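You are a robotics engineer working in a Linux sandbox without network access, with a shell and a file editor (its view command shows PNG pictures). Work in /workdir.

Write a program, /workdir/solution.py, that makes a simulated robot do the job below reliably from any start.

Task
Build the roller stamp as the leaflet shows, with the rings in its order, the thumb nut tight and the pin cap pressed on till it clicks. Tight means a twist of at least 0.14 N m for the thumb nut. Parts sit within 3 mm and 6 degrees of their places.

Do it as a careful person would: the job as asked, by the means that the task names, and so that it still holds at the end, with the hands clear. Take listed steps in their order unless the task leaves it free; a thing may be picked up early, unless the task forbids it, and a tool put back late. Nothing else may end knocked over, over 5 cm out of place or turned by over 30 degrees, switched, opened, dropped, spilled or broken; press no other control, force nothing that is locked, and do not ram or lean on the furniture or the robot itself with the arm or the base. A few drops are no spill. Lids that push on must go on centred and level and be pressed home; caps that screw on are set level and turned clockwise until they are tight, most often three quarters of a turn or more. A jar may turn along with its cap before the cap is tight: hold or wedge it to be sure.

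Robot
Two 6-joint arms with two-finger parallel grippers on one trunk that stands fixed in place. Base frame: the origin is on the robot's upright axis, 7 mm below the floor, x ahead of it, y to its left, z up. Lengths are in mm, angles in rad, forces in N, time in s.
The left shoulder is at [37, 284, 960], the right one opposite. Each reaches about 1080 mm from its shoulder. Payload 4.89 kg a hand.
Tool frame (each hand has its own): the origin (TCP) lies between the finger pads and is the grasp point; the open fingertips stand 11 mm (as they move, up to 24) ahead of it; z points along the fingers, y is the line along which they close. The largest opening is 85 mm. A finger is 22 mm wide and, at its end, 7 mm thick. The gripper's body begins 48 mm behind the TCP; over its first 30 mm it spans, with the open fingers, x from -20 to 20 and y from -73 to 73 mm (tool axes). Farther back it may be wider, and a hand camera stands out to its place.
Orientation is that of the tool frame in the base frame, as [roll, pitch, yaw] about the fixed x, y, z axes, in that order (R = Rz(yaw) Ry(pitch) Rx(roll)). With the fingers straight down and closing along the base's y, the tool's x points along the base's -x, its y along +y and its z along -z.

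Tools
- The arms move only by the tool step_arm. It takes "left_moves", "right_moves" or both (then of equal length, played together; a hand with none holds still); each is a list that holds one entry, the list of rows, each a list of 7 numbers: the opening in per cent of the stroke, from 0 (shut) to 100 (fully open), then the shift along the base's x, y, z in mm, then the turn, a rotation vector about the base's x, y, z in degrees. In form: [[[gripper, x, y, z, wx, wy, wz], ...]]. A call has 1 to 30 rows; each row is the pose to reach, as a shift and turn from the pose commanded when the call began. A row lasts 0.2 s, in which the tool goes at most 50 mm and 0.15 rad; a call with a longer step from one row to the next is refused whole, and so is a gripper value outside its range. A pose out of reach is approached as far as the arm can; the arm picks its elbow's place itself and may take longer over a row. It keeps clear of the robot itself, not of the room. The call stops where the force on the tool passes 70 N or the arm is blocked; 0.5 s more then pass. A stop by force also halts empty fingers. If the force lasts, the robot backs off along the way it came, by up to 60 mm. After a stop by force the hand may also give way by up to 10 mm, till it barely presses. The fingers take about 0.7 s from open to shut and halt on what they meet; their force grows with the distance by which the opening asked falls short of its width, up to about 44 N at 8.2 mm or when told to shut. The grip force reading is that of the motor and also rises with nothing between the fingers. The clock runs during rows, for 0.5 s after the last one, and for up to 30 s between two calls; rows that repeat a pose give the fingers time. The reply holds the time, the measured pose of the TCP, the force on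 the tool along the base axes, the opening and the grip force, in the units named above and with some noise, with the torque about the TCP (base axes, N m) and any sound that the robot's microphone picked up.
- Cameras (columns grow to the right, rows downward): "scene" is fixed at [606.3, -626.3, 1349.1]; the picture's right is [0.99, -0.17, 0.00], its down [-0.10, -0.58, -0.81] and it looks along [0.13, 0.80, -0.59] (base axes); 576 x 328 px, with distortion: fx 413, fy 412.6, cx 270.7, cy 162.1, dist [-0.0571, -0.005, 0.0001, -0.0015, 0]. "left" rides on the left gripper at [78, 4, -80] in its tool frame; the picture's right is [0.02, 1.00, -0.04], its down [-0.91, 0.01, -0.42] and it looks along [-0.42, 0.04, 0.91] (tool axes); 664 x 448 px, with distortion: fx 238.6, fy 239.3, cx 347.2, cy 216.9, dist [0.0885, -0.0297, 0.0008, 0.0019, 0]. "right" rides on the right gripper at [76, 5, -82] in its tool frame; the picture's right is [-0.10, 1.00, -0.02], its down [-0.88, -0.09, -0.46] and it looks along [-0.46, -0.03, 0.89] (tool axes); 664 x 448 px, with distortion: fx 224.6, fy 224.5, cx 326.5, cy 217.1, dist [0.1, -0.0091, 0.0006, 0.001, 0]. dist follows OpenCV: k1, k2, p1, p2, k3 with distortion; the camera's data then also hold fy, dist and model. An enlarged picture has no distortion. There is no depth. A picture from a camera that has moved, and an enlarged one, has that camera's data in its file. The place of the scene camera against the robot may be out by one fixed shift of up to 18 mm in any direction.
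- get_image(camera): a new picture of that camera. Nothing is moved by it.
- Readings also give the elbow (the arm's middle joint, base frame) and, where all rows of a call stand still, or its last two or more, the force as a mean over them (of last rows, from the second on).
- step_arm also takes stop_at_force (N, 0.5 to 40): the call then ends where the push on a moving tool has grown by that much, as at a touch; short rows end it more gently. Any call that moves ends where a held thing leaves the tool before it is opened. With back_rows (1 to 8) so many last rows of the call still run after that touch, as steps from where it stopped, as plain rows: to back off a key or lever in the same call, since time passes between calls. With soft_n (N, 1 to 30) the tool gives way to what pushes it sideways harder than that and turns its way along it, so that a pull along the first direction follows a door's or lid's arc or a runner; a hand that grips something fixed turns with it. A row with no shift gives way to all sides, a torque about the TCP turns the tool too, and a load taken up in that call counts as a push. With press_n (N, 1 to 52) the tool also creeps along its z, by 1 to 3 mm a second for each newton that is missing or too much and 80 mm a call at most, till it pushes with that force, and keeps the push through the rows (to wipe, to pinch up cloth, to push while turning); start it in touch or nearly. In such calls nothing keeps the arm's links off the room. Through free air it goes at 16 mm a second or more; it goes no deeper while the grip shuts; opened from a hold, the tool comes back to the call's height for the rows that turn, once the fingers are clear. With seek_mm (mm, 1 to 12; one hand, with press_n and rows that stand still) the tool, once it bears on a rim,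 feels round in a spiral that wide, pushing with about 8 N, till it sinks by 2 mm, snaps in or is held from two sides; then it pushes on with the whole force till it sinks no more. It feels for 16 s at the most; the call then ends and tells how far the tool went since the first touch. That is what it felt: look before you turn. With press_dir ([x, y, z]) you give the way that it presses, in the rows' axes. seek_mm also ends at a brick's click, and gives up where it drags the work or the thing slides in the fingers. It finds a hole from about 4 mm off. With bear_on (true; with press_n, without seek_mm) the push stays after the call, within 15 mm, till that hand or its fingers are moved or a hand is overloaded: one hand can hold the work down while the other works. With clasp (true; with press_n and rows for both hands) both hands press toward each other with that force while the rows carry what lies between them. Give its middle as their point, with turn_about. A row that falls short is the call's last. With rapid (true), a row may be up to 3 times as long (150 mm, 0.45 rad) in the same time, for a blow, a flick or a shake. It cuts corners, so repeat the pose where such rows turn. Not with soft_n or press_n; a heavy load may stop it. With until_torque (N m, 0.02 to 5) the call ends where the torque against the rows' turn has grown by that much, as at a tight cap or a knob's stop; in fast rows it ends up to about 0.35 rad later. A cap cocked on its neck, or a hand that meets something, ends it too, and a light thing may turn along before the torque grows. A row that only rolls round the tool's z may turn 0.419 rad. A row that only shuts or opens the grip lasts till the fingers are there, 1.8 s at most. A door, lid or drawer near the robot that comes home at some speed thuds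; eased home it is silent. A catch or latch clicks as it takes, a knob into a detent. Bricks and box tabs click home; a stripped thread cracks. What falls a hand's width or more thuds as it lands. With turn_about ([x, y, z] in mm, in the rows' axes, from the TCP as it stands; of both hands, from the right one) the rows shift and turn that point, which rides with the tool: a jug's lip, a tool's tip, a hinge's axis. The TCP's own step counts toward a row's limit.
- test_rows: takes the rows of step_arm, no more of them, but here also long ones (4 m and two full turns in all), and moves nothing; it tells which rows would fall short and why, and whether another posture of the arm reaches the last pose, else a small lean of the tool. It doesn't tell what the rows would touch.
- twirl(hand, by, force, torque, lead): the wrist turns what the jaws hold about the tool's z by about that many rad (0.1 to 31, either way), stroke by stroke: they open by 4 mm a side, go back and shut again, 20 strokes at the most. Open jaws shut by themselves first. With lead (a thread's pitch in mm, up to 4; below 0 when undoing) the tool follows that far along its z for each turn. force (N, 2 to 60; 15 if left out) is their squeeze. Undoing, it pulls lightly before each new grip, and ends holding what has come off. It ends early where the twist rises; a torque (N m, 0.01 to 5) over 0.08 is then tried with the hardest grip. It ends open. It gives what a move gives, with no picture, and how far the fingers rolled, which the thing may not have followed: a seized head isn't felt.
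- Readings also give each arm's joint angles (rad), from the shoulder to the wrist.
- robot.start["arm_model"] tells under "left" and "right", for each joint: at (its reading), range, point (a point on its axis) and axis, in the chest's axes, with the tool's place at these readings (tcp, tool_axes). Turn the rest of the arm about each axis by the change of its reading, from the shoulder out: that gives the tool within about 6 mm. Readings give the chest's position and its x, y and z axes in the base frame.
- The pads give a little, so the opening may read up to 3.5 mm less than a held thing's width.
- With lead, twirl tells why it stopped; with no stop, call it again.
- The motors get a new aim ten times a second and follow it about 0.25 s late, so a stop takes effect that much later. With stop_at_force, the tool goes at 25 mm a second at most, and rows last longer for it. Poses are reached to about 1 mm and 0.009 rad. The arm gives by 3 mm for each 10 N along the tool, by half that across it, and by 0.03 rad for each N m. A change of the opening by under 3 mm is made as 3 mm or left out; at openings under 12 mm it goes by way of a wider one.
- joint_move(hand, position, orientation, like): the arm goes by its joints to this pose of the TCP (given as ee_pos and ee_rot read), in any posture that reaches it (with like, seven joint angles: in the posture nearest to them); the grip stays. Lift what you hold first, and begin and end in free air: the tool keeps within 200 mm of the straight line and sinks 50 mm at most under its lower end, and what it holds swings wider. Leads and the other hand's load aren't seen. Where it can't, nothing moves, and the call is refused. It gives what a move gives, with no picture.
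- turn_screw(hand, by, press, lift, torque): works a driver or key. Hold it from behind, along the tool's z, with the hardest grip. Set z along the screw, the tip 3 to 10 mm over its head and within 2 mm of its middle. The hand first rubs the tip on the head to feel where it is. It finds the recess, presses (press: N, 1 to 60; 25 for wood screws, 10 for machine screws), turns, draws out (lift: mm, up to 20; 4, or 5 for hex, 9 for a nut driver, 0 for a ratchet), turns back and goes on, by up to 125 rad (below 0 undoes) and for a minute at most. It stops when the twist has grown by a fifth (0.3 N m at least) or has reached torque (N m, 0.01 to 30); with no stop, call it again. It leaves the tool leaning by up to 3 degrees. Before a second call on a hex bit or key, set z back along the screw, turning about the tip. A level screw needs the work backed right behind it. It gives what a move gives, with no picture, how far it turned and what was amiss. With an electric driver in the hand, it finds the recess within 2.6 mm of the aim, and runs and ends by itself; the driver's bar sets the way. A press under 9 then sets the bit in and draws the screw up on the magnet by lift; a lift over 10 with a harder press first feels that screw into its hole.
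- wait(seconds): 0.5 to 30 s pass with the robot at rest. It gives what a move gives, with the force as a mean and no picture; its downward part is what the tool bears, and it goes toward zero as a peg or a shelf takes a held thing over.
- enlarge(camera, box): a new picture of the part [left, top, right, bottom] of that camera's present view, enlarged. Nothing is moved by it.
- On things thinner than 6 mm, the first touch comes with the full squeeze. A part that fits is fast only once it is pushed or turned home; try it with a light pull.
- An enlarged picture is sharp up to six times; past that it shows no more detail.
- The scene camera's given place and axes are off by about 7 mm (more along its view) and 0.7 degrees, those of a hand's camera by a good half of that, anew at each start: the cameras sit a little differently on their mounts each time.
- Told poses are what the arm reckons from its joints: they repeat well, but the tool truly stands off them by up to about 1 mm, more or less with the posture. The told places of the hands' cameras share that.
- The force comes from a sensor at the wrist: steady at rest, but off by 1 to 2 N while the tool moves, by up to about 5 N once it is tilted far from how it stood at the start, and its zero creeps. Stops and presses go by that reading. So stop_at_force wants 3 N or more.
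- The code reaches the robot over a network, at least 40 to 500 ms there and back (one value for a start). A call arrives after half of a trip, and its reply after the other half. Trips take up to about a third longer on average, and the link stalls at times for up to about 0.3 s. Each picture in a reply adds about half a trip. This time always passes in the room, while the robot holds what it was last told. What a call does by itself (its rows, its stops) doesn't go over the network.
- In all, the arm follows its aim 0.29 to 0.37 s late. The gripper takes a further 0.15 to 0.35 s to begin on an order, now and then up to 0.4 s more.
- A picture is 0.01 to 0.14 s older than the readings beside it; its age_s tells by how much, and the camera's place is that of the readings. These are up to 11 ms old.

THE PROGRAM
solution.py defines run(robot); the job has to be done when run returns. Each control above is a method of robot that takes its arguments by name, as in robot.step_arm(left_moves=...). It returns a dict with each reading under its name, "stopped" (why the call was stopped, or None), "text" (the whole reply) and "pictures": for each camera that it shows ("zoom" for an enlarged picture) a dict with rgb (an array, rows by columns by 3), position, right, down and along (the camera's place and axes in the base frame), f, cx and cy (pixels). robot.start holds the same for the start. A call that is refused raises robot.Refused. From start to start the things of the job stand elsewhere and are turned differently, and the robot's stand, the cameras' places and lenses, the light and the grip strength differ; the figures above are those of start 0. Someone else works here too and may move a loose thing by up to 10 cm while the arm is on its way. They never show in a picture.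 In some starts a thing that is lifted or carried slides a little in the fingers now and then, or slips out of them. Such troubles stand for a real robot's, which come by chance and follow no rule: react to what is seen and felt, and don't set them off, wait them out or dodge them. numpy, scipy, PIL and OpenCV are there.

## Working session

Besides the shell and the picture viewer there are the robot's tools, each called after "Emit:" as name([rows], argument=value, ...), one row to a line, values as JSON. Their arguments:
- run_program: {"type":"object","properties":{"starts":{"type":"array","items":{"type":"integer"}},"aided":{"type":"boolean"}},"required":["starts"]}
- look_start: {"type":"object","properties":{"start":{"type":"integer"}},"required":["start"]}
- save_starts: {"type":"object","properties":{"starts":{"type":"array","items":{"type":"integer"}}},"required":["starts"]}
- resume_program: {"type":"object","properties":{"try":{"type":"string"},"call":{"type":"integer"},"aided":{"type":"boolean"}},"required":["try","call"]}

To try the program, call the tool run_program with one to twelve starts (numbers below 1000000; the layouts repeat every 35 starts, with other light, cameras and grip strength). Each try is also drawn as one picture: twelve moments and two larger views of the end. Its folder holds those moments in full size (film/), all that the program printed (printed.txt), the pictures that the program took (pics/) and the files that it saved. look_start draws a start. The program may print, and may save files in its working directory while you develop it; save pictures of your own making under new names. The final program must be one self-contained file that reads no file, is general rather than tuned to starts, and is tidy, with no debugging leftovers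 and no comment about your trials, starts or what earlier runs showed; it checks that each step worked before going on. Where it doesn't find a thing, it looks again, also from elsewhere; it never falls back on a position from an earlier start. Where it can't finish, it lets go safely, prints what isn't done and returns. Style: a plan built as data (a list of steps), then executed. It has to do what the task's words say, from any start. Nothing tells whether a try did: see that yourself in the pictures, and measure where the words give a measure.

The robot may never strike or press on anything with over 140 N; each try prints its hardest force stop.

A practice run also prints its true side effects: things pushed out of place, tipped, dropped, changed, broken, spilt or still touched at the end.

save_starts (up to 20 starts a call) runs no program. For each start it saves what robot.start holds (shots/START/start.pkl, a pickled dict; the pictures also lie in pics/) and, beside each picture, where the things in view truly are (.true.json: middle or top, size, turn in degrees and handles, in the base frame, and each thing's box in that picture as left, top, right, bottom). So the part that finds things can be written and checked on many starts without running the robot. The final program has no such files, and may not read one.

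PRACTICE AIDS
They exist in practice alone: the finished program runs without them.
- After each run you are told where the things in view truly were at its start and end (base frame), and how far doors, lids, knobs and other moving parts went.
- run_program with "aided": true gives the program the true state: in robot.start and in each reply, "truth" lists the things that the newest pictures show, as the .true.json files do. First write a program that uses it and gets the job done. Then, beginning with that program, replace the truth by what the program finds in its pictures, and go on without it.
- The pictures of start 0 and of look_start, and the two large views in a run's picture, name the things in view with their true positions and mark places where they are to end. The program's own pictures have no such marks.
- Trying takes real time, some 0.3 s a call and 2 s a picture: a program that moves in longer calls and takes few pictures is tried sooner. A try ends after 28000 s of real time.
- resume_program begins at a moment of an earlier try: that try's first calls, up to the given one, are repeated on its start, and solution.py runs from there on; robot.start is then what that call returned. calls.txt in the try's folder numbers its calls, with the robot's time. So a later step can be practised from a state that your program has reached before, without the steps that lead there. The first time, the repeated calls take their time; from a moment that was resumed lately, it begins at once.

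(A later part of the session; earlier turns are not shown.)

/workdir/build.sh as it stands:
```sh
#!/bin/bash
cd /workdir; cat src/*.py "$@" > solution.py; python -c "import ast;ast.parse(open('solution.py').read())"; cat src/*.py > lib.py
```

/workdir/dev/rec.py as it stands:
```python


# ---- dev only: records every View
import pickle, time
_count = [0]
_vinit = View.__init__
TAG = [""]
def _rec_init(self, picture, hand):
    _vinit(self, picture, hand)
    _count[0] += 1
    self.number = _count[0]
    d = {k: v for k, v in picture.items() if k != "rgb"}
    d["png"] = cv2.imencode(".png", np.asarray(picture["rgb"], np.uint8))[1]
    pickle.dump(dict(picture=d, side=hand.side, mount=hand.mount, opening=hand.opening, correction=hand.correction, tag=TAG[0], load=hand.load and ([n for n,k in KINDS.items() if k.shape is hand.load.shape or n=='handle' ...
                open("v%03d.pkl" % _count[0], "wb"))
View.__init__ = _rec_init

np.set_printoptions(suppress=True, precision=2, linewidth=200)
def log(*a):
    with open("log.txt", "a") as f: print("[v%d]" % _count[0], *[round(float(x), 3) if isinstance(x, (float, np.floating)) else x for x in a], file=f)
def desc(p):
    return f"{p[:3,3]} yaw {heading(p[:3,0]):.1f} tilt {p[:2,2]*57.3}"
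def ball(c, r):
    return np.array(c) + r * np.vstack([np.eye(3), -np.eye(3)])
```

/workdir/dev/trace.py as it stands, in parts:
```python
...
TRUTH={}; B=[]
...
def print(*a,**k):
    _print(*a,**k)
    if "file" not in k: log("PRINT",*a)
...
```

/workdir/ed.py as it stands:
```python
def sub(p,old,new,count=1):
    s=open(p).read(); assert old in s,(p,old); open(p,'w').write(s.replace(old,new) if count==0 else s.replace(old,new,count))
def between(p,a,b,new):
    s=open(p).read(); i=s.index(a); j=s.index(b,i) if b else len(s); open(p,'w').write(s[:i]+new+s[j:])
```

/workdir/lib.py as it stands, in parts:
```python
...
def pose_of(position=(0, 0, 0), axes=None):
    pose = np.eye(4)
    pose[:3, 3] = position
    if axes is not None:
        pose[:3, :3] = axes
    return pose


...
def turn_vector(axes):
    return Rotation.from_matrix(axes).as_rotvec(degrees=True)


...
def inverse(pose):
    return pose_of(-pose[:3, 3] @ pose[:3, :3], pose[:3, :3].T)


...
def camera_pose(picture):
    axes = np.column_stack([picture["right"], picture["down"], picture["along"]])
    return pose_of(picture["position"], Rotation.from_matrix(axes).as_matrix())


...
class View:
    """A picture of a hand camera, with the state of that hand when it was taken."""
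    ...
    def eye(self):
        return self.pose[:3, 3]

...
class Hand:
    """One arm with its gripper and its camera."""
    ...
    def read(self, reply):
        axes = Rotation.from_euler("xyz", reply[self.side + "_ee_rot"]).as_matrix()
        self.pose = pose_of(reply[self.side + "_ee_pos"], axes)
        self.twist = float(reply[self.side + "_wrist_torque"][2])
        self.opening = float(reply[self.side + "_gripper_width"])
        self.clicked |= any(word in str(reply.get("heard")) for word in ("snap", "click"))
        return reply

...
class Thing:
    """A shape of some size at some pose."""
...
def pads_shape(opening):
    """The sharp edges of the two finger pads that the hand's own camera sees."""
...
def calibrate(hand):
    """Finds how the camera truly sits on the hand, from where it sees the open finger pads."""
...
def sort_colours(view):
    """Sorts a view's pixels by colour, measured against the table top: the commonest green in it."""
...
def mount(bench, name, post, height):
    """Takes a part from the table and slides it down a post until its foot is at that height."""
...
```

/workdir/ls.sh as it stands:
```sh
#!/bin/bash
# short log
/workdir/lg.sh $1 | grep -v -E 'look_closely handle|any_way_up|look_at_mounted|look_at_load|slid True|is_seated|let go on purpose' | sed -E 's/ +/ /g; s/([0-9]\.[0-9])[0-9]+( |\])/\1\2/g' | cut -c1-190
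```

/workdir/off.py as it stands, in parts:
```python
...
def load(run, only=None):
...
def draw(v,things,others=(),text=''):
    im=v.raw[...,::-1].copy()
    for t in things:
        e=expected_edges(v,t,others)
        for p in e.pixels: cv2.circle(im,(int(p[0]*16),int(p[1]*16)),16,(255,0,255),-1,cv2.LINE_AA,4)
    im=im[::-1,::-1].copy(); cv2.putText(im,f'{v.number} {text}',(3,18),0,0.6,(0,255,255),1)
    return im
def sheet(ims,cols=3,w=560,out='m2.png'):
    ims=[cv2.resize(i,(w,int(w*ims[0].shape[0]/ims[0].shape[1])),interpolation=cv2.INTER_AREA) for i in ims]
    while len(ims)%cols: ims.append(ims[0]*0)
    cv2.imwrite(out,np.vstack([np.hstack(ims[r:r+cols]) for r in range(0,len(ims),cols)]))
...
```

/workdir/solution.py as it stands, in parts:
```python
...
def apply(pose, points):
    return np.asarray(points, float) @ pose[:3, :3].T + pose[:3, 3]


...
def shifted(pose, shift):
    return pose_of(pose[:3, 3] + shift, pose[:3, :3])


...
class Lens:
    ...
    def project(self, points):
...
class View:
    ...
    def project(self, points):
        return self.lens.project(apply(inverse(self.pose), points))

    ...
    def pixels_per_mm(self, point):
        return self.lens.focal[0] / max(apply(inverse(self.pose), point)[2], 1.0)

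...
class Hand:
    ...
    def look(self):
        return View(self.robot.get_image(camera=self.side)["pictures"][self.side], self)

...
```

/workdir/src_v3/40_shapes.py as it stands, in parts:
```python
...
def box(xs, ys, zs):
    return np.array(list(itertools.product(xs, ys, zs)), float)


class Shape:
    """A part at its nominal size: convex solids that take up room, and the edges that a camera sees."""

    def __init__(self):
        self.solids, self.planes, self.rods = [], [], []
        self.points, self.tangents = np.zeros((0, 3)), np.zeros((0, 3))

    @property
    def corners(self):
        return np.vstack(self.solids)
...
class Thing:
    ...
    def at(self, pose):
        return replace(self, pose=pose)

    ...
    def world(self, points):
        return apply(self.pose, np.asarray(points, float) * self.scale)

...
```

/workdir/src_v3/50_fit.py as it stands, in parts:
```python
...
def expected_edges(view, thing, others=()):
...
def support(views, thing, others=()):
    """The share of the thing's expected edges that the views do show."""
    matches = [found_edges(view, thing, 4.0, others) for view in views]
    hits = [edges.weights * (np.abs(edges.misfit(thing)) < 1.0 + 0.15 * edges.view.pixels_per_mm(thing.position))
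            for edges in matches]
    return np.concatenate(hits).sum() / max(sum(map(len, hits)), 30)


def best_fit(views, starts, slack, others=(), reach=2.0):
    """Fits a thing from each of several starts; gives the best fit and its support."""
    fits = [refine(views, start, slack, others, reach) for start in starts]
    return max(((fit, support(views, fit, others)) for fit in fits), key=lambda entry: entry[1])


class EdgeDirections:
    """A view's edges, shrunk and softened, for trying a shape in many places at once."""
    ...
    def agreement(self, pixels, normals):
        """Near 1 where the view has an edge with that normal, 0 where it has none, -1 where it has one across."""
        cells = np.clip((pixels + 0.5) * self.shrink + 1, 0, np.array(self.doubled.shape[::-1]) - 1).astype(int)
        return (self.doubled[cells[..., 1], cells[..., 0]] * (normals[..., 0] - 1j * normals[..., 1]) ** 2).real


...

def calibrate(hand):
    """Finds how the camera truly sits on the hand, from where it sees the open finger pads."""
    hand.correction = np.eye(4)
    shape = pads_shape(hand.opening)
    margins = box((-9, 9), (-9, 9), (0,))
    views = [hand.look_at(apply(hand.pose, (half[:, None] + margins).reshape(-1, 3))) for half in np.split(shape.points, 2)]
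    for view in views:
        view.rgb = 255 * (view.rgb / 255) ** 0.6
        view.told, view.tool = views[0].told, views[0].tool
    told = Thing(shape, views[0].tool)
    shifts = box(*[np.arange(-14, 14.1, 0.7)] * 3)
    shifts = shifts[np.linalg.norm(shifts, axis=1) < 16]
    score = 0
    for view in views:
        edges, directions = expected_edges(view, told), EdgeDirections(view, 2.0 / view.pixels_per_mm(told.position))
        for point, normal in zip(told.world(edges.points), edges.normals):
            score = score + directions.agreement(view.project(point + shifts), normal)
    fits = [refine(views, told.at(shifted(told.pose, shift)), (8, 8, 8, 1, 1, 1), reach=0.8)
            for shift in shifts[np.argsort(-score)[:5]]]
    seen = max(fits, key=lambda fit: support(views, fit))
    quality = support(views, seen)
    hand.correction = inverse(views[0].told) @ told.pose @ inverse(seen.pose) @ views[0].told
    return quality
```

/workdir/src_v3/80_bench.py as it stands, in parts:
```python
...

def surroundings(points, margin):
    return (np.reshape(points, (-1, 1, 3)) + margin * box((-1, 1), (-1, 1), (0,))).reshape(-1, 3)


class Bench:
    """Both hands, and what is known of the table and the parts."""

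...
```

```bash
cd /workdir && cat > t_cal2.py <<'EOF'
from off import *
import sys, json, os
def pic(p):
    d=json.load(open(p[:-4]+'.json')); d['rgb']=cv2.imread(p)[...,::-1].copy(); return d
class FH:
    def __init__(s,side,mount,files):
        s.side=side; s.mount=mount; s.opening=85.2; s.load=None; s.correction=np.eye(4); s.files=list(files); s.views=[]
        s.pose=camera_pose(pic(files[0]))@inverse(mount)
    def look_at(s,points):
        f=s.files.pop(0); p=pic(f); v=View(p,s); v.raw=p['rgb']; v.number=f[-12:-9]; s.views.append(v); return v
def mount_of(start,side):
    st=pickle.load(open(f'shots/{start}/start.pkl','rb'))
    pose=pose_of(st[side+'_ee_pos'],Rotation.from_euler('xyz',st[side+'_ee_rot']).as_matrix())
    return inverse(pose)@camera_pose(st['pictures'][side])
if __name__=='__main__':
    ims=[]
    for side,ns in (('left',(4,)),('right',(10,27,44,61))):
        m=mount_of(6307,side); print(m)
        for n in ns:
            h=FH(side,m,[f'runs/032_start6307/pics/{k:03d}_zoom.png' for k in (n,n+1)])
            q=calibrate(h); print(side,n,q,m[:3,:3]@h.correction[:3,3],turn_vector(h.correction[:3,:3]))
            ims+=[draw(v,[Thing(pads_shape(85.2),v.tool)]) for v in h.views]
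    sheet(ims[:6],cols=2,w=664)
EOF
python t_cal2.py
```

```text
[[  0.04  -0.87  -0.49  83.57]
 [  1.     0.07  -0.04   1.17]
 [  0.07  -0.48   0.87 -83.33]
 [  0.     0.     0.     1.  ]]
left 4 0.99225336 [ 5.44  1.79 -5.74] [-0.19 -0.18  0.6 ]
[[  0.06  -0.9   -0.43  82.7 ]
 [  1.     0.03   0.06  -1.42]
 [ -0.04  -0.43   0.9  -83.6 ]
 [  0.     0.     0.     1.  ]]
right 10 0.6053105 [-0.63  1.51 10.2 ] [ 0.08 -0.15 -0.14]
right 27 0.61168826 [-0.61  1.4  15.19] [ 0.06 -0.16 -0.24]
right 44 0.5995113 [-0.62  1.32  9.62] [ 0.08 -0.13 -0.27]
right 61 0.6858744 [-0.61  1.45 13.97] [ 0.07 -0.19 -0.24]
```

View /workdir/m2.png

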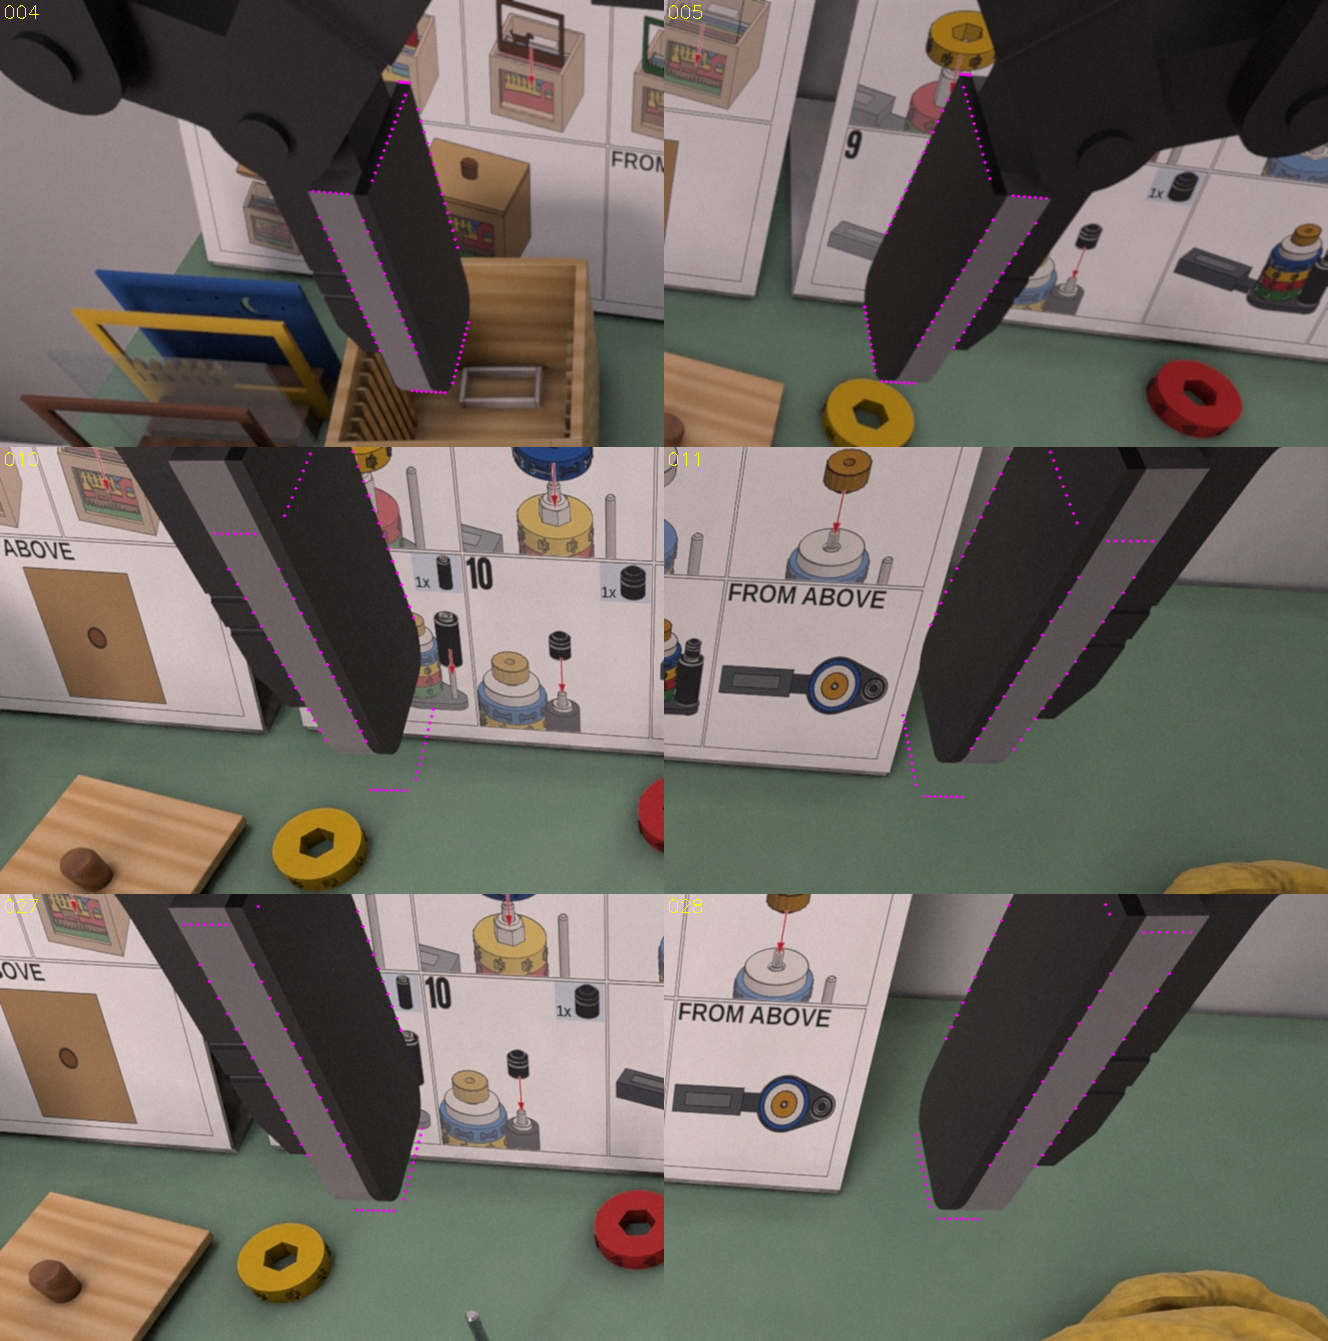

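```bash
cd /workdir && python - <<'EOF'
from ed import *
between('src/50_fit.py','def calibrate(hand):',None,'''def align_with_pads(hand, views, doubt, slack):
    """Corrects the camera's place, which may be out by `doubt`, by where the views show the pads; gives their support."""
    for view in views:
        view.rgb = 255 * (view.rgb / 255) ** 0.6
        view.told, view.tool = views[0].told, views[0].tool
    pads = Thing(pads_shape(hand.opening), views[0].tool)
    shifts = box(*[np.arange(-doubt, doubt, 0.8)] * 3)
    shifts = shifts[np.linalg.norm(shifts, axis=1) < doubt]
    score = 0
    for view in views:
        edges, directions = expected_edges(view, pads), EdgeDirections(view, 2.0 / view.pixels_per_mm(pads.position))
        for point, normal in zip(pads.world(edges.points), edges.normals):
            score = score + directions.agreement(view.project(point + shifts), normal)
    starts = [pads.at(shifted(pads.pose, shift)) for shift in shifts[np.argsort(-score)[:8]]]
    seen, shown = best_fit(views, starts, slack, reach=0.8)
    hand.correction = inverse(views[0].told) @ pads.pose @ inverse(seen.pose) @ views[0].pose
    return shown


def calibrate(hand):
    """Finds how the camera truly sits on the open hand: roughly from a whole picture, then from an enlarged one of each pad."""
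    hand.correction = np.eye(4)
    align_with_pads(hand, [hand.look()], 30.0, (8, 8, 8))
    pads = np.split(apply(hand.pose, pads_shape(hand.opening).points), 2)
    return align_with_pads(hand, [hand.look_at(surroundings(pad, 6)) for pad in pads], 12.0, (8, 8, 8, 1, 1, 1))


''')
sub('src/80_bench.py','''def surroundings(points, margin):
    return (np.reshape(points, (-1, 1, 3)) + margin * box((-1, 1), (-1, 1), (0,))).reshape(-1, 3)


''','')
sub('src/40_shapes.py','''class Shape:
''','''def surroundings(points, margin):
    return (np.reshape(points, (-1, 1, 3)) + margin * box((-1, 1), (-1, 1), (0,))).reshape(-1, 3)


class Shape:
''')
EOF
./build.sh; tail -5 src/50_fit.py | cat -A | cut -c1-60; head -3 src/60_survey.py; diff <(cat src_v3/*.py) solution.py | head -100; ls shots | tr '\n' ' '
```

```text
    align_with_pads(hand, [hand.look()], 30.0, (8, 8, 8))$
    pads = np.split(apply(hand.pose, pads_shape(hand.opening
    return align_with_pads(hand, [hand.look_at(surroundings(
$
$


# ------------------------------------------------------------------------- surveying the table
349a350,353
> def surroundings(points, margin):
>     return (np.reshape(points, (-1, 1, 3)) + margin * box((-1, 1), (-1, 1), (0,))).reshape(-1, 3)
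> 
> 
762,767c766,767
< def calibrate(hand):
<     """Finds how the camera truly sits on the hand, from where it sees the open finger pads."""
<     hand.correction = np.eye(4)
<     shape = pads_shape(hand.opening)
<     margins = box((-9, 9), (-9, 9), (0,))
<     views = [hand.look_at(apply(hand.pose, (half[:, None] + margins).reshape(-1, 3))) for half in np.split(shape.points, 2)]
---
> def align_with_pads(hand, views, doubt, slack):
>     """Corrects the camera's place, which may be out by `doubt`, by where the views show the pads; gives their support."""
771,773c771,773
<     told = Thing(shape, views[0].tool)
<     shifts = box(*[np.arange(-14, 14.1, 0.7)] * 3)
<     shifts = shifts[np.linalg.norm(shifts, axis=1) < 16]
---
>     pads = Thing(pads_shape(hand.opening), views[0].tool)
>     shifts = box(*[np.arange(-doubt, doubt, 0.8)] * 3)
>     shifts = shifts[np.linalg.norm(shifts, axis=1) < doubt]
776,777c776,777
<         edges, directions = expected_edges(view, told), EdgeDirections(view, 2.0 / view.pixels_per_mm(told.position))
<         for point, normal in zip(told.world(edges.points), edges.normals):
---
>         edges, directions = expected_edges(view, pads), EdgeDirections(view, 2.0 / view.pixels_per_mm(pads.position))
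>         for point, normal in zip(pads.world(edges.points), edges.normals):
779,784c779,792
<     fits = [refine(views, told.at(shifted(told.pose, shift)), (8, 8, 8, 1, 1, 1), reach=0.8)
<             for shift in shifts[np.argsort(-score)[:5]]]
<     seen = max(fits, key=lambda fit: support(views, fit))
<     quality = support(views, seen)
<     hand.correction = inverse(views[0].told) @ told.pose @ inverse(seen.pose) @ views[0].told
<     return quality
---
>     starts = [pads.at(shifted(pads.pose, shift)) for shift in shifts[np.argsort(-score)[:8]]]
>     seen, shown = best_fit(views, starts, slack, reach=0.8)
>     hand.correction = inverse(views[0].told) @ pads.pose @ inverse(seen.pose) @ views[0].pose
>     return shown
> 
> 
> def calibrate(hand):
>     """Finds how the camera truly sits on the open hand: roughly from a whole picture, then from an enlarged one of each pad."""
>     hand.correction = np.eye(4)
>     align_with_pads(hand, [hand.look()], 30.0, (8, 8, 8))
>     pads = np.split(apply(hand.pose, pads_shape(hand.opening).points), 2)
>     return align_with_pads(hand, [hand.look_at(surroundings(pad, 6)) for pad in pads], 12.0, (8, 8, 8, 1, 1, 1))
> 
> 
1165,1168d1172
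< 
< 
< def surroundings(points, margin):
<     return (np.reshape(points, (-1, 1, 3)) + margin * box((-1, 1), (-1, 1), (0,))).reshape(-1, 3)
0 1 10 11 12 13 14 15 16 17 18 19 2 20 21 22 23 24 25 26 27 28 29 3 30 31 32 33 34 35 36 37 38 39 4 40 41 42 43 44 5 6 6307 7 70 71 72 73 74 75 76 77 78 79 8 9 
```

Emit:
save_starts(starts=[300,301,302,303,304,305,306,307,308,309,310,311,312,313,314,315,316,317,318,319])

```text
shots/300: start.pkl, pics/000_scene.true.json, pics/000_right.true.json, pics/000_left.true.json
shots/301: start.pkl, pics/000_scene.true.json, pics/000_right.true.json, pics/000_left.true.json
shots/302: start.pkl, pics/000_scene.true.json, pics/000_right.true.json, pics/000_left.true.json
shots/303: start.pkl, pics/000_scene.true.json, pics/000_right.true.json, pics/000_left.true.json
shots/304: start.pkl, pics/000_scene.true.json, pics/000_right.true.json, pics/000_left.true.json
shots/305: start.pkl, pics/000_scene.true.json, pics/000_right.true.json, pics/000_left.true.json
shots/306: start.pkl, pics/000_scene.true.json, pics/000_right.true.json, pics/000_left.true.json
shots/307: start.pkl, pics/000_scene.true.json, pics/000_right.true.json, pics/000_left.true.json
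shots/308: start.pkl, pics/000_scene.true.json, pics/000_right.true.json, pics/000_left.true.json
shots/309: start.pkl, pics/000_scene.true.json, pics/000_right.true.json, pics/000_left.true.json
shots/310: start.pkl, pics/000_scene.true.json, pics/000_right.true.json, pics/000_left.true.json
shots/311: start.pkl, pics/000_scene.true.json, pics/000_right.true.json, pics/000_left.true.json
shots/312: start.pkl, pics/000_scene.true.json, pics/000_right.true.json, pics/000_left.true.json
shots/313: start.pkl, pics/000_scene.true.json, pics/000_right.true.json, pics/000_left.true.json
shots/314: start.pkl, pics/000_scene.true.json, pics/000_right.true.json, pics/000_left.true.json
shots/315: start.pkl, pics/000_scene.true.json, pics/000_right.true.json, pics/000_left.true.json
shots/316: start.pkl, pics/000_scene.true.json, pics/000_right.true.json, pics/000_left.true.json
shots/317: start.pkl, pics/000_scene.true.json, pics/000_right.true.json, pics/000_left.true.json
shots/318: start.pkl, pics/000_scene.true.json, pics/000_right.true.json, pics/000_left.true.json
shots/319: start.pkl, pics/000_scene.true.json, pics/000_right.true.json, pics/000_left.true.json
```

Emit:
save_starts(starts=[320,321,322,323,324,325,326,327,328,329,330,331,332,333,334,335,336,337,338,339])

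```text
shots/320: start.pkl, pics/000_scene.true.json, pics/000_right.true.json, pics/000_left.true.json
shots/321: start.pkl, pics/000_scene.true.json, pics/000_right.true.json, pics/000_left.true.json
shots/322: start.pkl, pics/000_scene.true.json, pics/000_right.true.json, pics/000_left.true.json
shots/323: start.pkl, pics/000_scene.true.json, pics/000_right.true.json, pics/000_left.true.json
shots/324: start.pkl, pics/000_scene.true.json, pics/000_right.true.json, pics/000_left.true.json
shots/325: start.pkl, pics/000_scene.true.json, pics/000_right.true.json, pics/000_left.true.json
shots/326: start.pkl, pics/000_scene.true.json, pics/000_right.true.json, pics/000_left.true.json
shots/327: start.pkl, pics/000_scene.true.json, pics/000_right.true.json, pics/000_left.true.json
shots/328: start.pkl, pics/000_scene.true.json, pics/000_right.true.json, pics/000_left.true.json
shots/329: start.pkl, pics/000_scene.true.json, pics/000_right.true.json, pics/000_left.true.json
shots/330: start.pkl, pics/000_scene.true.json, pics/000_right.true.json, pics/000_left.true.json
shots/331: start.pkl, pics/000_scene.true.json, pics/000_right.true.json, pics/000_left.true.json
shots/332: start.pkl, pics/000_scene.true.json, pics/000_right.true.json, pics/000_left.true.json
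shots/333: start.pkl, pics/000_scene.true.json, pics/000_right.true.json, pics/000_left.true.json
shots/334: start.pkl, pics/000_scene.true.json, pics/000_right.true.json, pics/000_left.true.json
shots/335: start.pkl, pics/000_scene.true.json, pics/000_right.true.json, pics/000_left.true.json
shots/336: start.pkl, pics/000_scene.true.json, pics/000_right.true.json, pics/000_left.true.json
shots/337: start.pkl, pics/000_scene.true.json, pics/000_right.true.json, pics/000_left.true.json
shots/338: start.pkl, pics/000_scene.true.json, pics/000_right.true.json, pics/000_left.true.json
shots/339: start.pkl, pics/000_scene.true.json, pics/000_right.true.json, pics/000_left.true.json
```

Emit:
save_starts(starts=[340,341,342,343,344,345,346,347,348,349,350,351,352,353,354,355,356,357,358,359])

```text
shots/340: start.pkl, pics/000_scene.true.json, pics/000_right.true.json, pics/000_left.true.json
shots/341: start.pkl, pics/000_scene.true.json, pics/000_right.true.json, pics/000_left.true.json
shots/342: start.pkl, pics/000_scene.true.json, pics/000_right.true.json, pics/000_left.true.json
shots/343: start.pkl, pics/000_scene.true.json, pics/000_right.true.json, pics/000_left.true.json
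shots/344: start.pkl, pics/000_scene.true.json, pics/000_right.true.json, pics/000_left.true.json
shots/345: start.pkl, pics/000_scene.true.json, pics/000_right.true.json, pics/000_left.true.json
shots/346: start.pkl, pics/000_scene.true.json, pics/000_right.true.json, pics/000_left.true.json
shots/347: start.pkl, pics/000_scene.true.json, pics/000_right.true.json, pics/000_left.true.json
shots/348: start.pkl, pics/000_scene.true.json, pics/000_right.true.json, pics/000_left.true.json
shots/349: start.pkl, pics/000_scene.true.json, pics/000_right.true.json, pics/000_left.true.json
shots/350: start.pkl, pics/000_scene.true.json, pics/000_right.true.json, pics/000_left.true.json
shots/351: start.pkl, pics/000_scene.true.json, pics/000_right.true.json, pics/000_left.true.json
shots/352: start.pkl, pics/000_scene.true.json, pics/000_right.true.json, pics/000_left.true.json
shots/353: start.pkl, pics/000_scene.true.json, pics/000_right.true.json, pics/000_left.true.json
shots/354: start.pkl, pics/000_scene.true.json, pics/000_right.true.json, pics/000_left.true.json
shots/355: start.pkl, pics/000_scene.true.json, pics/000_right.true.json, pics/000_left.true.json
shots/356: start.pkl, pics/000_scene.true.json, pics/000_right.true.json, pics/000_left.true.json
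shots/357: start.pkl, pics/000_scene.true.json, pics/000_right.true.json, pics/000_left.true.json
shots/358: start.pkl, pics/000_scene.true.json, pics/000_right.true.json, pics/000_left.true.json
shots/359: start.pkl, pics/000_scene.true.json, pics/000_right.true.json, pics/000_left.true.json
```

```bash
cd /workdir && python - <<'EOF'
s=open('src/50_fit.py').read().rstrip('\n')+'\n'; open('src/50_fit.py','w').write(s)
EOF
./build.sh; cat > t_cal3.py <<'EOF'
import os; os.environ['OMP_NUM_THREADS']='1'; os.environ['OPENBLAS_NUM_THREADS']='1'
from off import *
import sys, time, multiprocessing as mp
class R: pass
def one(s):
    r=R(); r.start=pickle.load(open(f'shots/{s}/start.pkl','rb')); out=[]
    for side in ('left','right'):
        h=Hand(r,side); p=r.start['pictures'][side]; t=time.time()
        q=align_with_pads(h,[View(p,h)],30.0,(8,8,8))
        v=View(p,h); n=len(expected_edges(v,Thing(pads_shape(h.opening),v.tool)).points)
        tcp=v.project(v.tool[:3,3]); g=np.asarray(p['rgb'],np.float32)
        sort_colours(v); tb=g[v.colours['table']]
        noise=(g-cv2.GaussianBlur(g,(0,0),1.5))[ndimage.binary_erosion(v.colours['table'],iterations=4)].std()
        out.append((s,side,round(float(q),2),h.mount[:3,:3]@h.correction[:3,3],n,tcp,p['f'],np.median(tb,axis=0),round(float(noise),2),round(time.time()-t,1)))
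    return out
if __name__=='__main__':
    ss=sys.argv[1:] or sorted(os.listdir('shots'),key=int)
    with mp.Pool(2) as P: res=sum(P.map(one,ss),[])
    pickle.dump(res,open('cal3.pkl','wb'))
    c=np.array([r[3] for r in res]); print('std',c.std(0),'max',np.abs(c).max(0),'time',np.mean([r[-1] for r in res]))
    for name,key in (('support',lambda r:r[2]),('offset',lambda r:-np.linalg.norm(r[3])),('points',lambda r:r[4]),('dark',lambda r:r[7].sum()),('bright',lambda r:-r[7].sum()),('noise',lambda r:-r[8]/r[7].mean())):
        print(name)
        for r in sorted(res,key=key)[:6]: print('  ',*r)
EOF
timeout 570 python t_cal3.py 6307 $(seq 300 359)
```

```text
std [2.98 2.44 4.88] max [ 8.46  6.9  16.75] time 2.2909836065573765
support
   321 right 0.79 [ 2.92  2.09 -2.59] 180 [346.31 307.55] 239.8 [103. 129.  98.] 1.77 2.7
   341 left 0.81 [-4.28  1.83  2.75] 180 [340.89 332.45] 267.4 [ 78. 102.  86.] 1.02 2.8
   335 left 0.84 [ 2.22 -3.85  3.03] 180 [347.81 296.29] 261.4 [108. 120. 106.] 2.84 2.1
   318 left 0.85 [4.82 0.46 0.14] 169 [336.71 353.95] 271.8 [142. 166. 138.] 2.64 1.9
   314 left 0.87 [-0.72 -1.1   7.32] 180 [344.36 300.66] 223.4 [ 98. 125. 109.] 1.21 2.0
   342 left 0.88 [ 0.67 -1.1  -3.97] 180 [353.58 313.08] 232.1 [ 94. 110.  92.] 1.28 2.1
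offset
   6307 right 0.9 [-0.61  1.5  16.75] 147 [295.18 354.61] 261.6 [ 95. 124. 104.] 1.77 2.6
   356 left 0.97 [-5.89 -3.82 11.62] 180 [348.68 297.84] 263.9 [ 88. 103.  80.] 2.1 2.5
   329 right 0.98 [  6.26  -1.18 -10.76] 180 [335.22 286.88] 217.8 [ 93. 105.  89.] 0.84 2.5
   334 right 0.99 [  0.99   5.66 -10.41] 180 [340.19 308.47] 253.8 [ 77. 100.  91.] 1.32 2.7
   323 left 0.94 [  3.22   1.45 -11.24] 180 [347.97 328.14] 275.1 [123. 132. 111.] 1.28 1.9
   352 right 0.99 [  3.99   0.74 -10.68] 180 [365.01 306.4 ] 260.6 [ 93. 123.  90.] 1.64 2.6
points
   6307 right 0.9 [-0.61  1.5  16.75] 147 [295.18 354.61] 261.6 [ 95. 124. 104.] 1.77 2.6
   318 left 0.85 [4.82 0.46 0.14] 169 [336.71 353.95] 271.8 [142. 166. 138.] 2.64 1.9
   318 right 0.92 [-1.21 -3.04  3.45] 173 [329.04 331.4 ] 263.5 [83. 99. 84.] 2.19 2.7
   325 right 0.95 [-3.8   0.13  1.53] 173 [309.61 331.05] 243.1 [ 94. 109.  97.] 1.01 2.5
   339 right 0.99 [1.76 1.66 0.05] 173 [325.97 339.84] 270.1 [81. 99. 83.] 0.84 2.5
   333 right 0.96 [-4.79 -1.14  4.31] 174 [341.66 328.81] 246.8 [105. 126. 102.] 1.28 2.8
dark
   357 right 0.98 [ 6.8  -2.97  1.73] 180 [357.6  329.32] 278.0 [55. 67. 59.] 1.33 2.5
   359 left 0.91 [ 0.78 -1.77  1.07] 180 [364.66 314.57] 256.6 [56. 76. 61.] 1.71 2.7
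   330 right 0.95 [-0.05  0.76 -1.05] 180 [327.77 301.78] 222.8 [53. 76. 66.] 1.17 2.7
   322 right 0.93 [-5.52 -2.79  0.92] 180 [345.91 298.26] 255.1 [63. 79. 71.] 1.19 2.7
   306 right 0.99 [ 1.49  0.5  -8.54] 180 [323.64 279.89] 223.5 [64. 83. 68.] 1.62 2.1
   359 right 0.98 [-0.12 -0.07  1.51] 180 [327.98 308.87] 213.7 [72. 86. 67.] 1.01 1.9
bright
   307 left 0.96 [ 1.44 -1.07 -4.02] 180 [362.51 343.05] 244.7 [140. 163. 162.] 2.7 2.9
   354 right 0.95 [-1.55  0.51  6.97] 174 [308.66 331.19] 257.4 [148. 169. 139.] 1.84 2.5
   316 left 0.95 [-0.32  1.25 -6.39] 180 [335.74 306.8 ] 245.7 [145. 164. 138.] 3.24 2.0
   318 left 0.85 [4.82 0.46 0.14] 169 [336.71 353.95] 271.8 [142. 166. 138.] 2.64 1.9
   355 left 0.9 [-3.72  2.92  9.03] 180 [330.76 297.65] 245.3 [131. 163. 131.] 0.8 2.7
   314 right 0.99 [-5.39  1.24  5.44] 180 [322.44 293.47] 224.0 [120. 156. 146.] 1.94 2.3
noise
   340 right 0.99 [-2.22  2.53  0.74] 180 [353.46 320.62] 239.7 [84. 94. 85.] 3.02 2.6
   305 right 0.97 [-0.71 -2.36 -1.42] 180 [331.1  292.31] 217.0 [ 87. 109.  99.] 2.9 2.4
   334 left 0.98 [-2.15 -3.32  4.05] 174 [350.08 339.31] 251.9 [ 90. 114. 108.] 2.83 2.0
   359 left 0.91 [ 0.78 -1.77  1.07] 180 [364.66 314.57] 256.6 [56. 76. 61.] 1.71 2.7
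   335 left 0.84 [ 2.22 -3.85  3.03] 180 [347.81 296.29] 261.4 [108. 120. 106.] 2.84 2.1
   311 left 0.92 [ 2.85  0.02 -4.16] 180 [293.47 313.21] 252.3 [ 99. 114.  94.] 2.57 2.0
```

```bash
cd /workdir && cat dev/trace.py; cat sl.sh lg.sh
```

```text
# ---- dev only: traces calls and fits
NAMES={'roller stamp handle':'handle','roller hub':'hub','blue bone ring':'blue ring','red heart ring':'red ring','yellow paw ring':'yellow ring','green dot ring':'green ring','side disc':'side disc','ink roller':'ink roller','thumb nut':'thumb nut','pin cap':'pin cap'}
TRUTH={}; B=[]
class Spy:
    def __init__(self, robot):
        self.r=robot; self.start=robot.start; self.Refused=robot.Refused; self.n=0; self.note(robot.start)
    def note(self, rep):
        for t in rep.get("truth") or []:
            n=NAMES.get(t["name"],t["name"])
            if n in TRUTH and "centre" in t and "left_ee_pos" in rep and np.linalg.norm(np.subtract(t["centre"],TRUTH[n]["centre"]))>6 and (not B or not B[0].taken or B[0].taken[0]!=n) and n not in B[0].mounted:
                log("MOVED",n,TRUTH[n]["centre"],t["centre"],"call",self.n,"hand at %d"%min(np.linalg.norm(np.subtract(rep[s+"_ee_pos"],TRUTH[n]["centre"])) for s in ("left","right")))
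            TRUTH[n]=t
    def __getattr__(self, name):
        def call(**kw):
            self.n+=1
            try: rep=getattr(self.r,name)(**kw)
            except self.r.Refused as e:
                log("#%d REFUSED"%self.n,name,str(e)); raise
            self.note(rep)
            if 'left_ee_pos' in rep: self.last=rep
            if name not in ("get_image","enlarge"):
                side=kw.get("hand") or ("left" if "left_moves" in kw else "right")
                opts={k:v for k,v in kw.items() if "moves" not in k}; mv=kw.get(side+"_moves")
                log("  #%d"%self.n,name if name!="step_arm" else "",side[0],np.array(mv[0][-1]).round(1) if mv else "",opts or "","->",np.array(rep[side+"_ee_pos"]),"F",np.array(rep[side+"_contact_force"]),"Tz",rep[side+"_wrist_torque"][2],"w",rep[side+"_gripper_width"],rep["stopped"] or "",
                    *[l for l in rep["text"].split("\n") if not l.startswith(("left_","right_","t:","chest","stopped","truth")) and l.strip() and "picture" not in l and "joints allow" not in l])
            return rep
        return call
def tdesc(name):
    t=TRUTH.get(name)
    if not t: return ""
    c=np.array(t["centre"],float)
    if name=="handle": c=c+spin(t["yaw"])[:,0]*30.7*t["size"][0]/162.5
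    return f"TRUE {c[:2]} z {t['foot_top_z']} yaw {t['yaw']}"+(f" tilt {t['tilt']}" if t.get("tilt") else "")
FITS=[]; LAST=[None,0]; SPY=[None]
def keep(name,thing):
    FITS.append((_count[0],name,thing.pose,thing.scale)); pickle.dump(FITS,open("fits.pkl","wb"))
def after(fn):
    def deco(f):
        old=globals()[fn]
        def new(*a,**k):
            try: r=old(*a,**k)
            except Setback as e:
                log("SETBACK in",fn,e,"support",LAST[1]); raise
            f(r,*a,**k); return r
        globals()[fn]=new
    return deco
def name_of(t): return ([n for n,k in KINDS.items() if k.shape is t.shape] or ["handle"])[0]
@after("best_fit")
def _(r,views,*a,**k):
    view=views[0]; LAST[:]=r; t=r[0]; n=name_of(t); who=sys._getframe(2).f_code.co_name; extra=""
    if who=="fit_on_stamp": who=sys._getframe(3).f_code.co_name
    if len(views)>1: extra="newest %.2f"%support(views[:1],t,a[2])
    if who=="look_at_load": extra=f"in hand {t.position}"; t=t.at(view.hand.pose@t.pose)
    if FITS and FITS[-1][0]==_count[0]: FITS.pop()
    log(who,n,desc(t.pose),"up %.1f"%t.pose[2,2] if t.tilt>20 else "","sup",r[1],extra,tdesc(n)); keep(n,t)
def stock(b):
    log("stock: table",b.table,"scale",b.scale,"true",TRUTH.get("handle") and TRUTH["handle"]["size"][0]/162.5,"missing",set(KINDS)-{*b.loose,*b.mounted})
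    for n,t in b.loose.items(): log("    ",n,desc(t.pose),tdesc(n))
@after("inspect")
def _(r,b,views,name,spot):
    t=r[1]; log("inspect",name,"spot",spot,"score",r[0],"middle",t.middle,"tilt",t.tilt,"foot",t.corners[:,2].min(),tdesc(name)); keep(name,t)
    pickle.dump(dict(name=name,spot=spot,views=[v.number for v in views],close=_count[0],truth=TRUTH.get(name),table=b.table,scale=b.scale,mounted=b.mounted,loose={n:t.pose for n,t in b.loose.items()}),open("stray_%03d.pkl"%_count[0],"wb"))
@after("best_transfer")
def _(r,terrain,hands,kind,thing,*a,**k):
    log("transfer",name_of(thing),r and (r.hand.side,desc(r.grasp),desc(r.release),"w%d cost %.0f awk %.1f %.1f"%(kind.width,r.cost,awkwardness(terrain,r.hand,r.grasp,kind.width*thing.scale+OPEN_BY),awkwardness(terrain,r.hand,r.release,kind.width*thing.scale+EASE_BY))))
@after("slide_on")
def _(r,hand,seat,*a,**k):
    log("slid",r,(hand.pose@hand.load.pose)[:3,3]-seat[:3,3])
@after("is_seated")
def _(r,b,name,post,height):
    log("seated",r,b.loose["handle"].local(LAST[0].position)-(post,0,height))
@after("take_nut")
def _(r,*a): log("nut height",r)
@after("twist_home")
def _(r,*a): log("twist",r,"grip",SPY[0].last["left_finger_force"],SPY[0].last["right_finger_force"])
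_carry=carry_out
def carry_out(step,b,mishaps):
    B[:]=[b]; i=PLAN.index(step); log("=====",i,step.text,"call",SPY[0].n,"real %d"%(time.time()-T0))
    if i==1: stock(b)
    if b.clutter is not None: save_state(b,i,b.order)
    return _carry(step,b,mishaps)
_print=print
def print(*a,**k):
    _print(*a,**k)
    if "file" not in k: log("PRINT",*a)
_run=run; T0=time.time()
def run(robot):
    SPY[0]=Spy(robot); _run(SPY[0])
import sys
def save_state(b,label,extra=None):
    d=dict(call=SPY[0].n,table=b.table,scale=b.scale,mounted=b.mounted,loose={n:t.pose for n,t in b.loose.items()},clutter=b.clutter,top=b.top,extra=extra,
           hands=[dict(side=h.side,sign=h.sign,grip=h.grip,shoulder=h.shoulder,lens=h.lens.__dict__,mount=h.mount,correction=h.correction) for h in b.hands])
    pickle.dump(d,open("state_%s.pkl"%label,"wb"))
def restore_state(robot):
    import base64,zlib
    d=pickle.loads(zlib.decompress(base64.b64decode(STATE)))
    init=Hand.__init__
    def fake(h,robot,side):
        h.__dict__.update([x for x in d["hands"] if x["side"]==side][0]); l=Lens.__new__(Lens); l.__dict__.update(h.lens); h.lens=l; h.robot=robot; h.load=None; h.clicked=False; h.read(robot.start)
    Hand.__init__=fake; b=Bench(robot); Hand.__init__=init
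    b.table,b.scale,b.clutter,b.top=d["table"],d["scale"],d["clutter"],d["top"]
    b.loose={n:Thing(KINDS[n].shape,p,b.scale) for n,p in d["loose"].items()}
    for n,p in d["mounted"].items(): b.note_mounted(n,p[0,3]/b.scale,p[2,3]/b.scale,heading(p[:3,0])+b.loose["handle"].yaw)
    b.first_views=[]; b.first_places=[]; b.order=d["extra"]
    return b
#!/bin/bash
# shortest log
/workdir/ls.sh $1 | grep -v -E 'transfer .* None' | tac | awk '{if($2=="transfer"&&p==$1$2)next; p=$1$2; print}' | tac | grep -v -E 'look_closely.*sup (0.[789]|1.0)|seated|transfer.*cost 1?[0-9] |=====|nut height' | cut -c1-170
#!/bin/bash
# lg.sh START [all]
R=$(ls -d /workdir/runs/*_start$1|tail -1)
if [ -n "$2" ]; then cut -c1-260 $R/log.txt; else grep -v '^\[v[0-9]*\]   ' $R/log.txt | sed 's/ tilt \[ *-*0\. *-*0\.\]//'| cut -c1-260; fi
```

```bash
cd /workdir && python - <<'EOF'
from ed import *
sub('dev/trace.py','if n in TRUTH and "centre" in t','if n!="leaflet" and n in TRUTH and "centre" in t')
sub('dev/trace.py','''    if who=="fit_on_stamp"''','''    if who=="align_with_pads": return log("pads",view.hand.side,(inverse(view.tool)@t.pose)[:3,3],"sup",r[1])
    if who=="fit_on_stamp"''')
EOF
./build.sh dev/rec.py dev/trace.py; df -h . | tail -1
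```

```text
/dev/vda        252G  7.2G   74G   9% /
```

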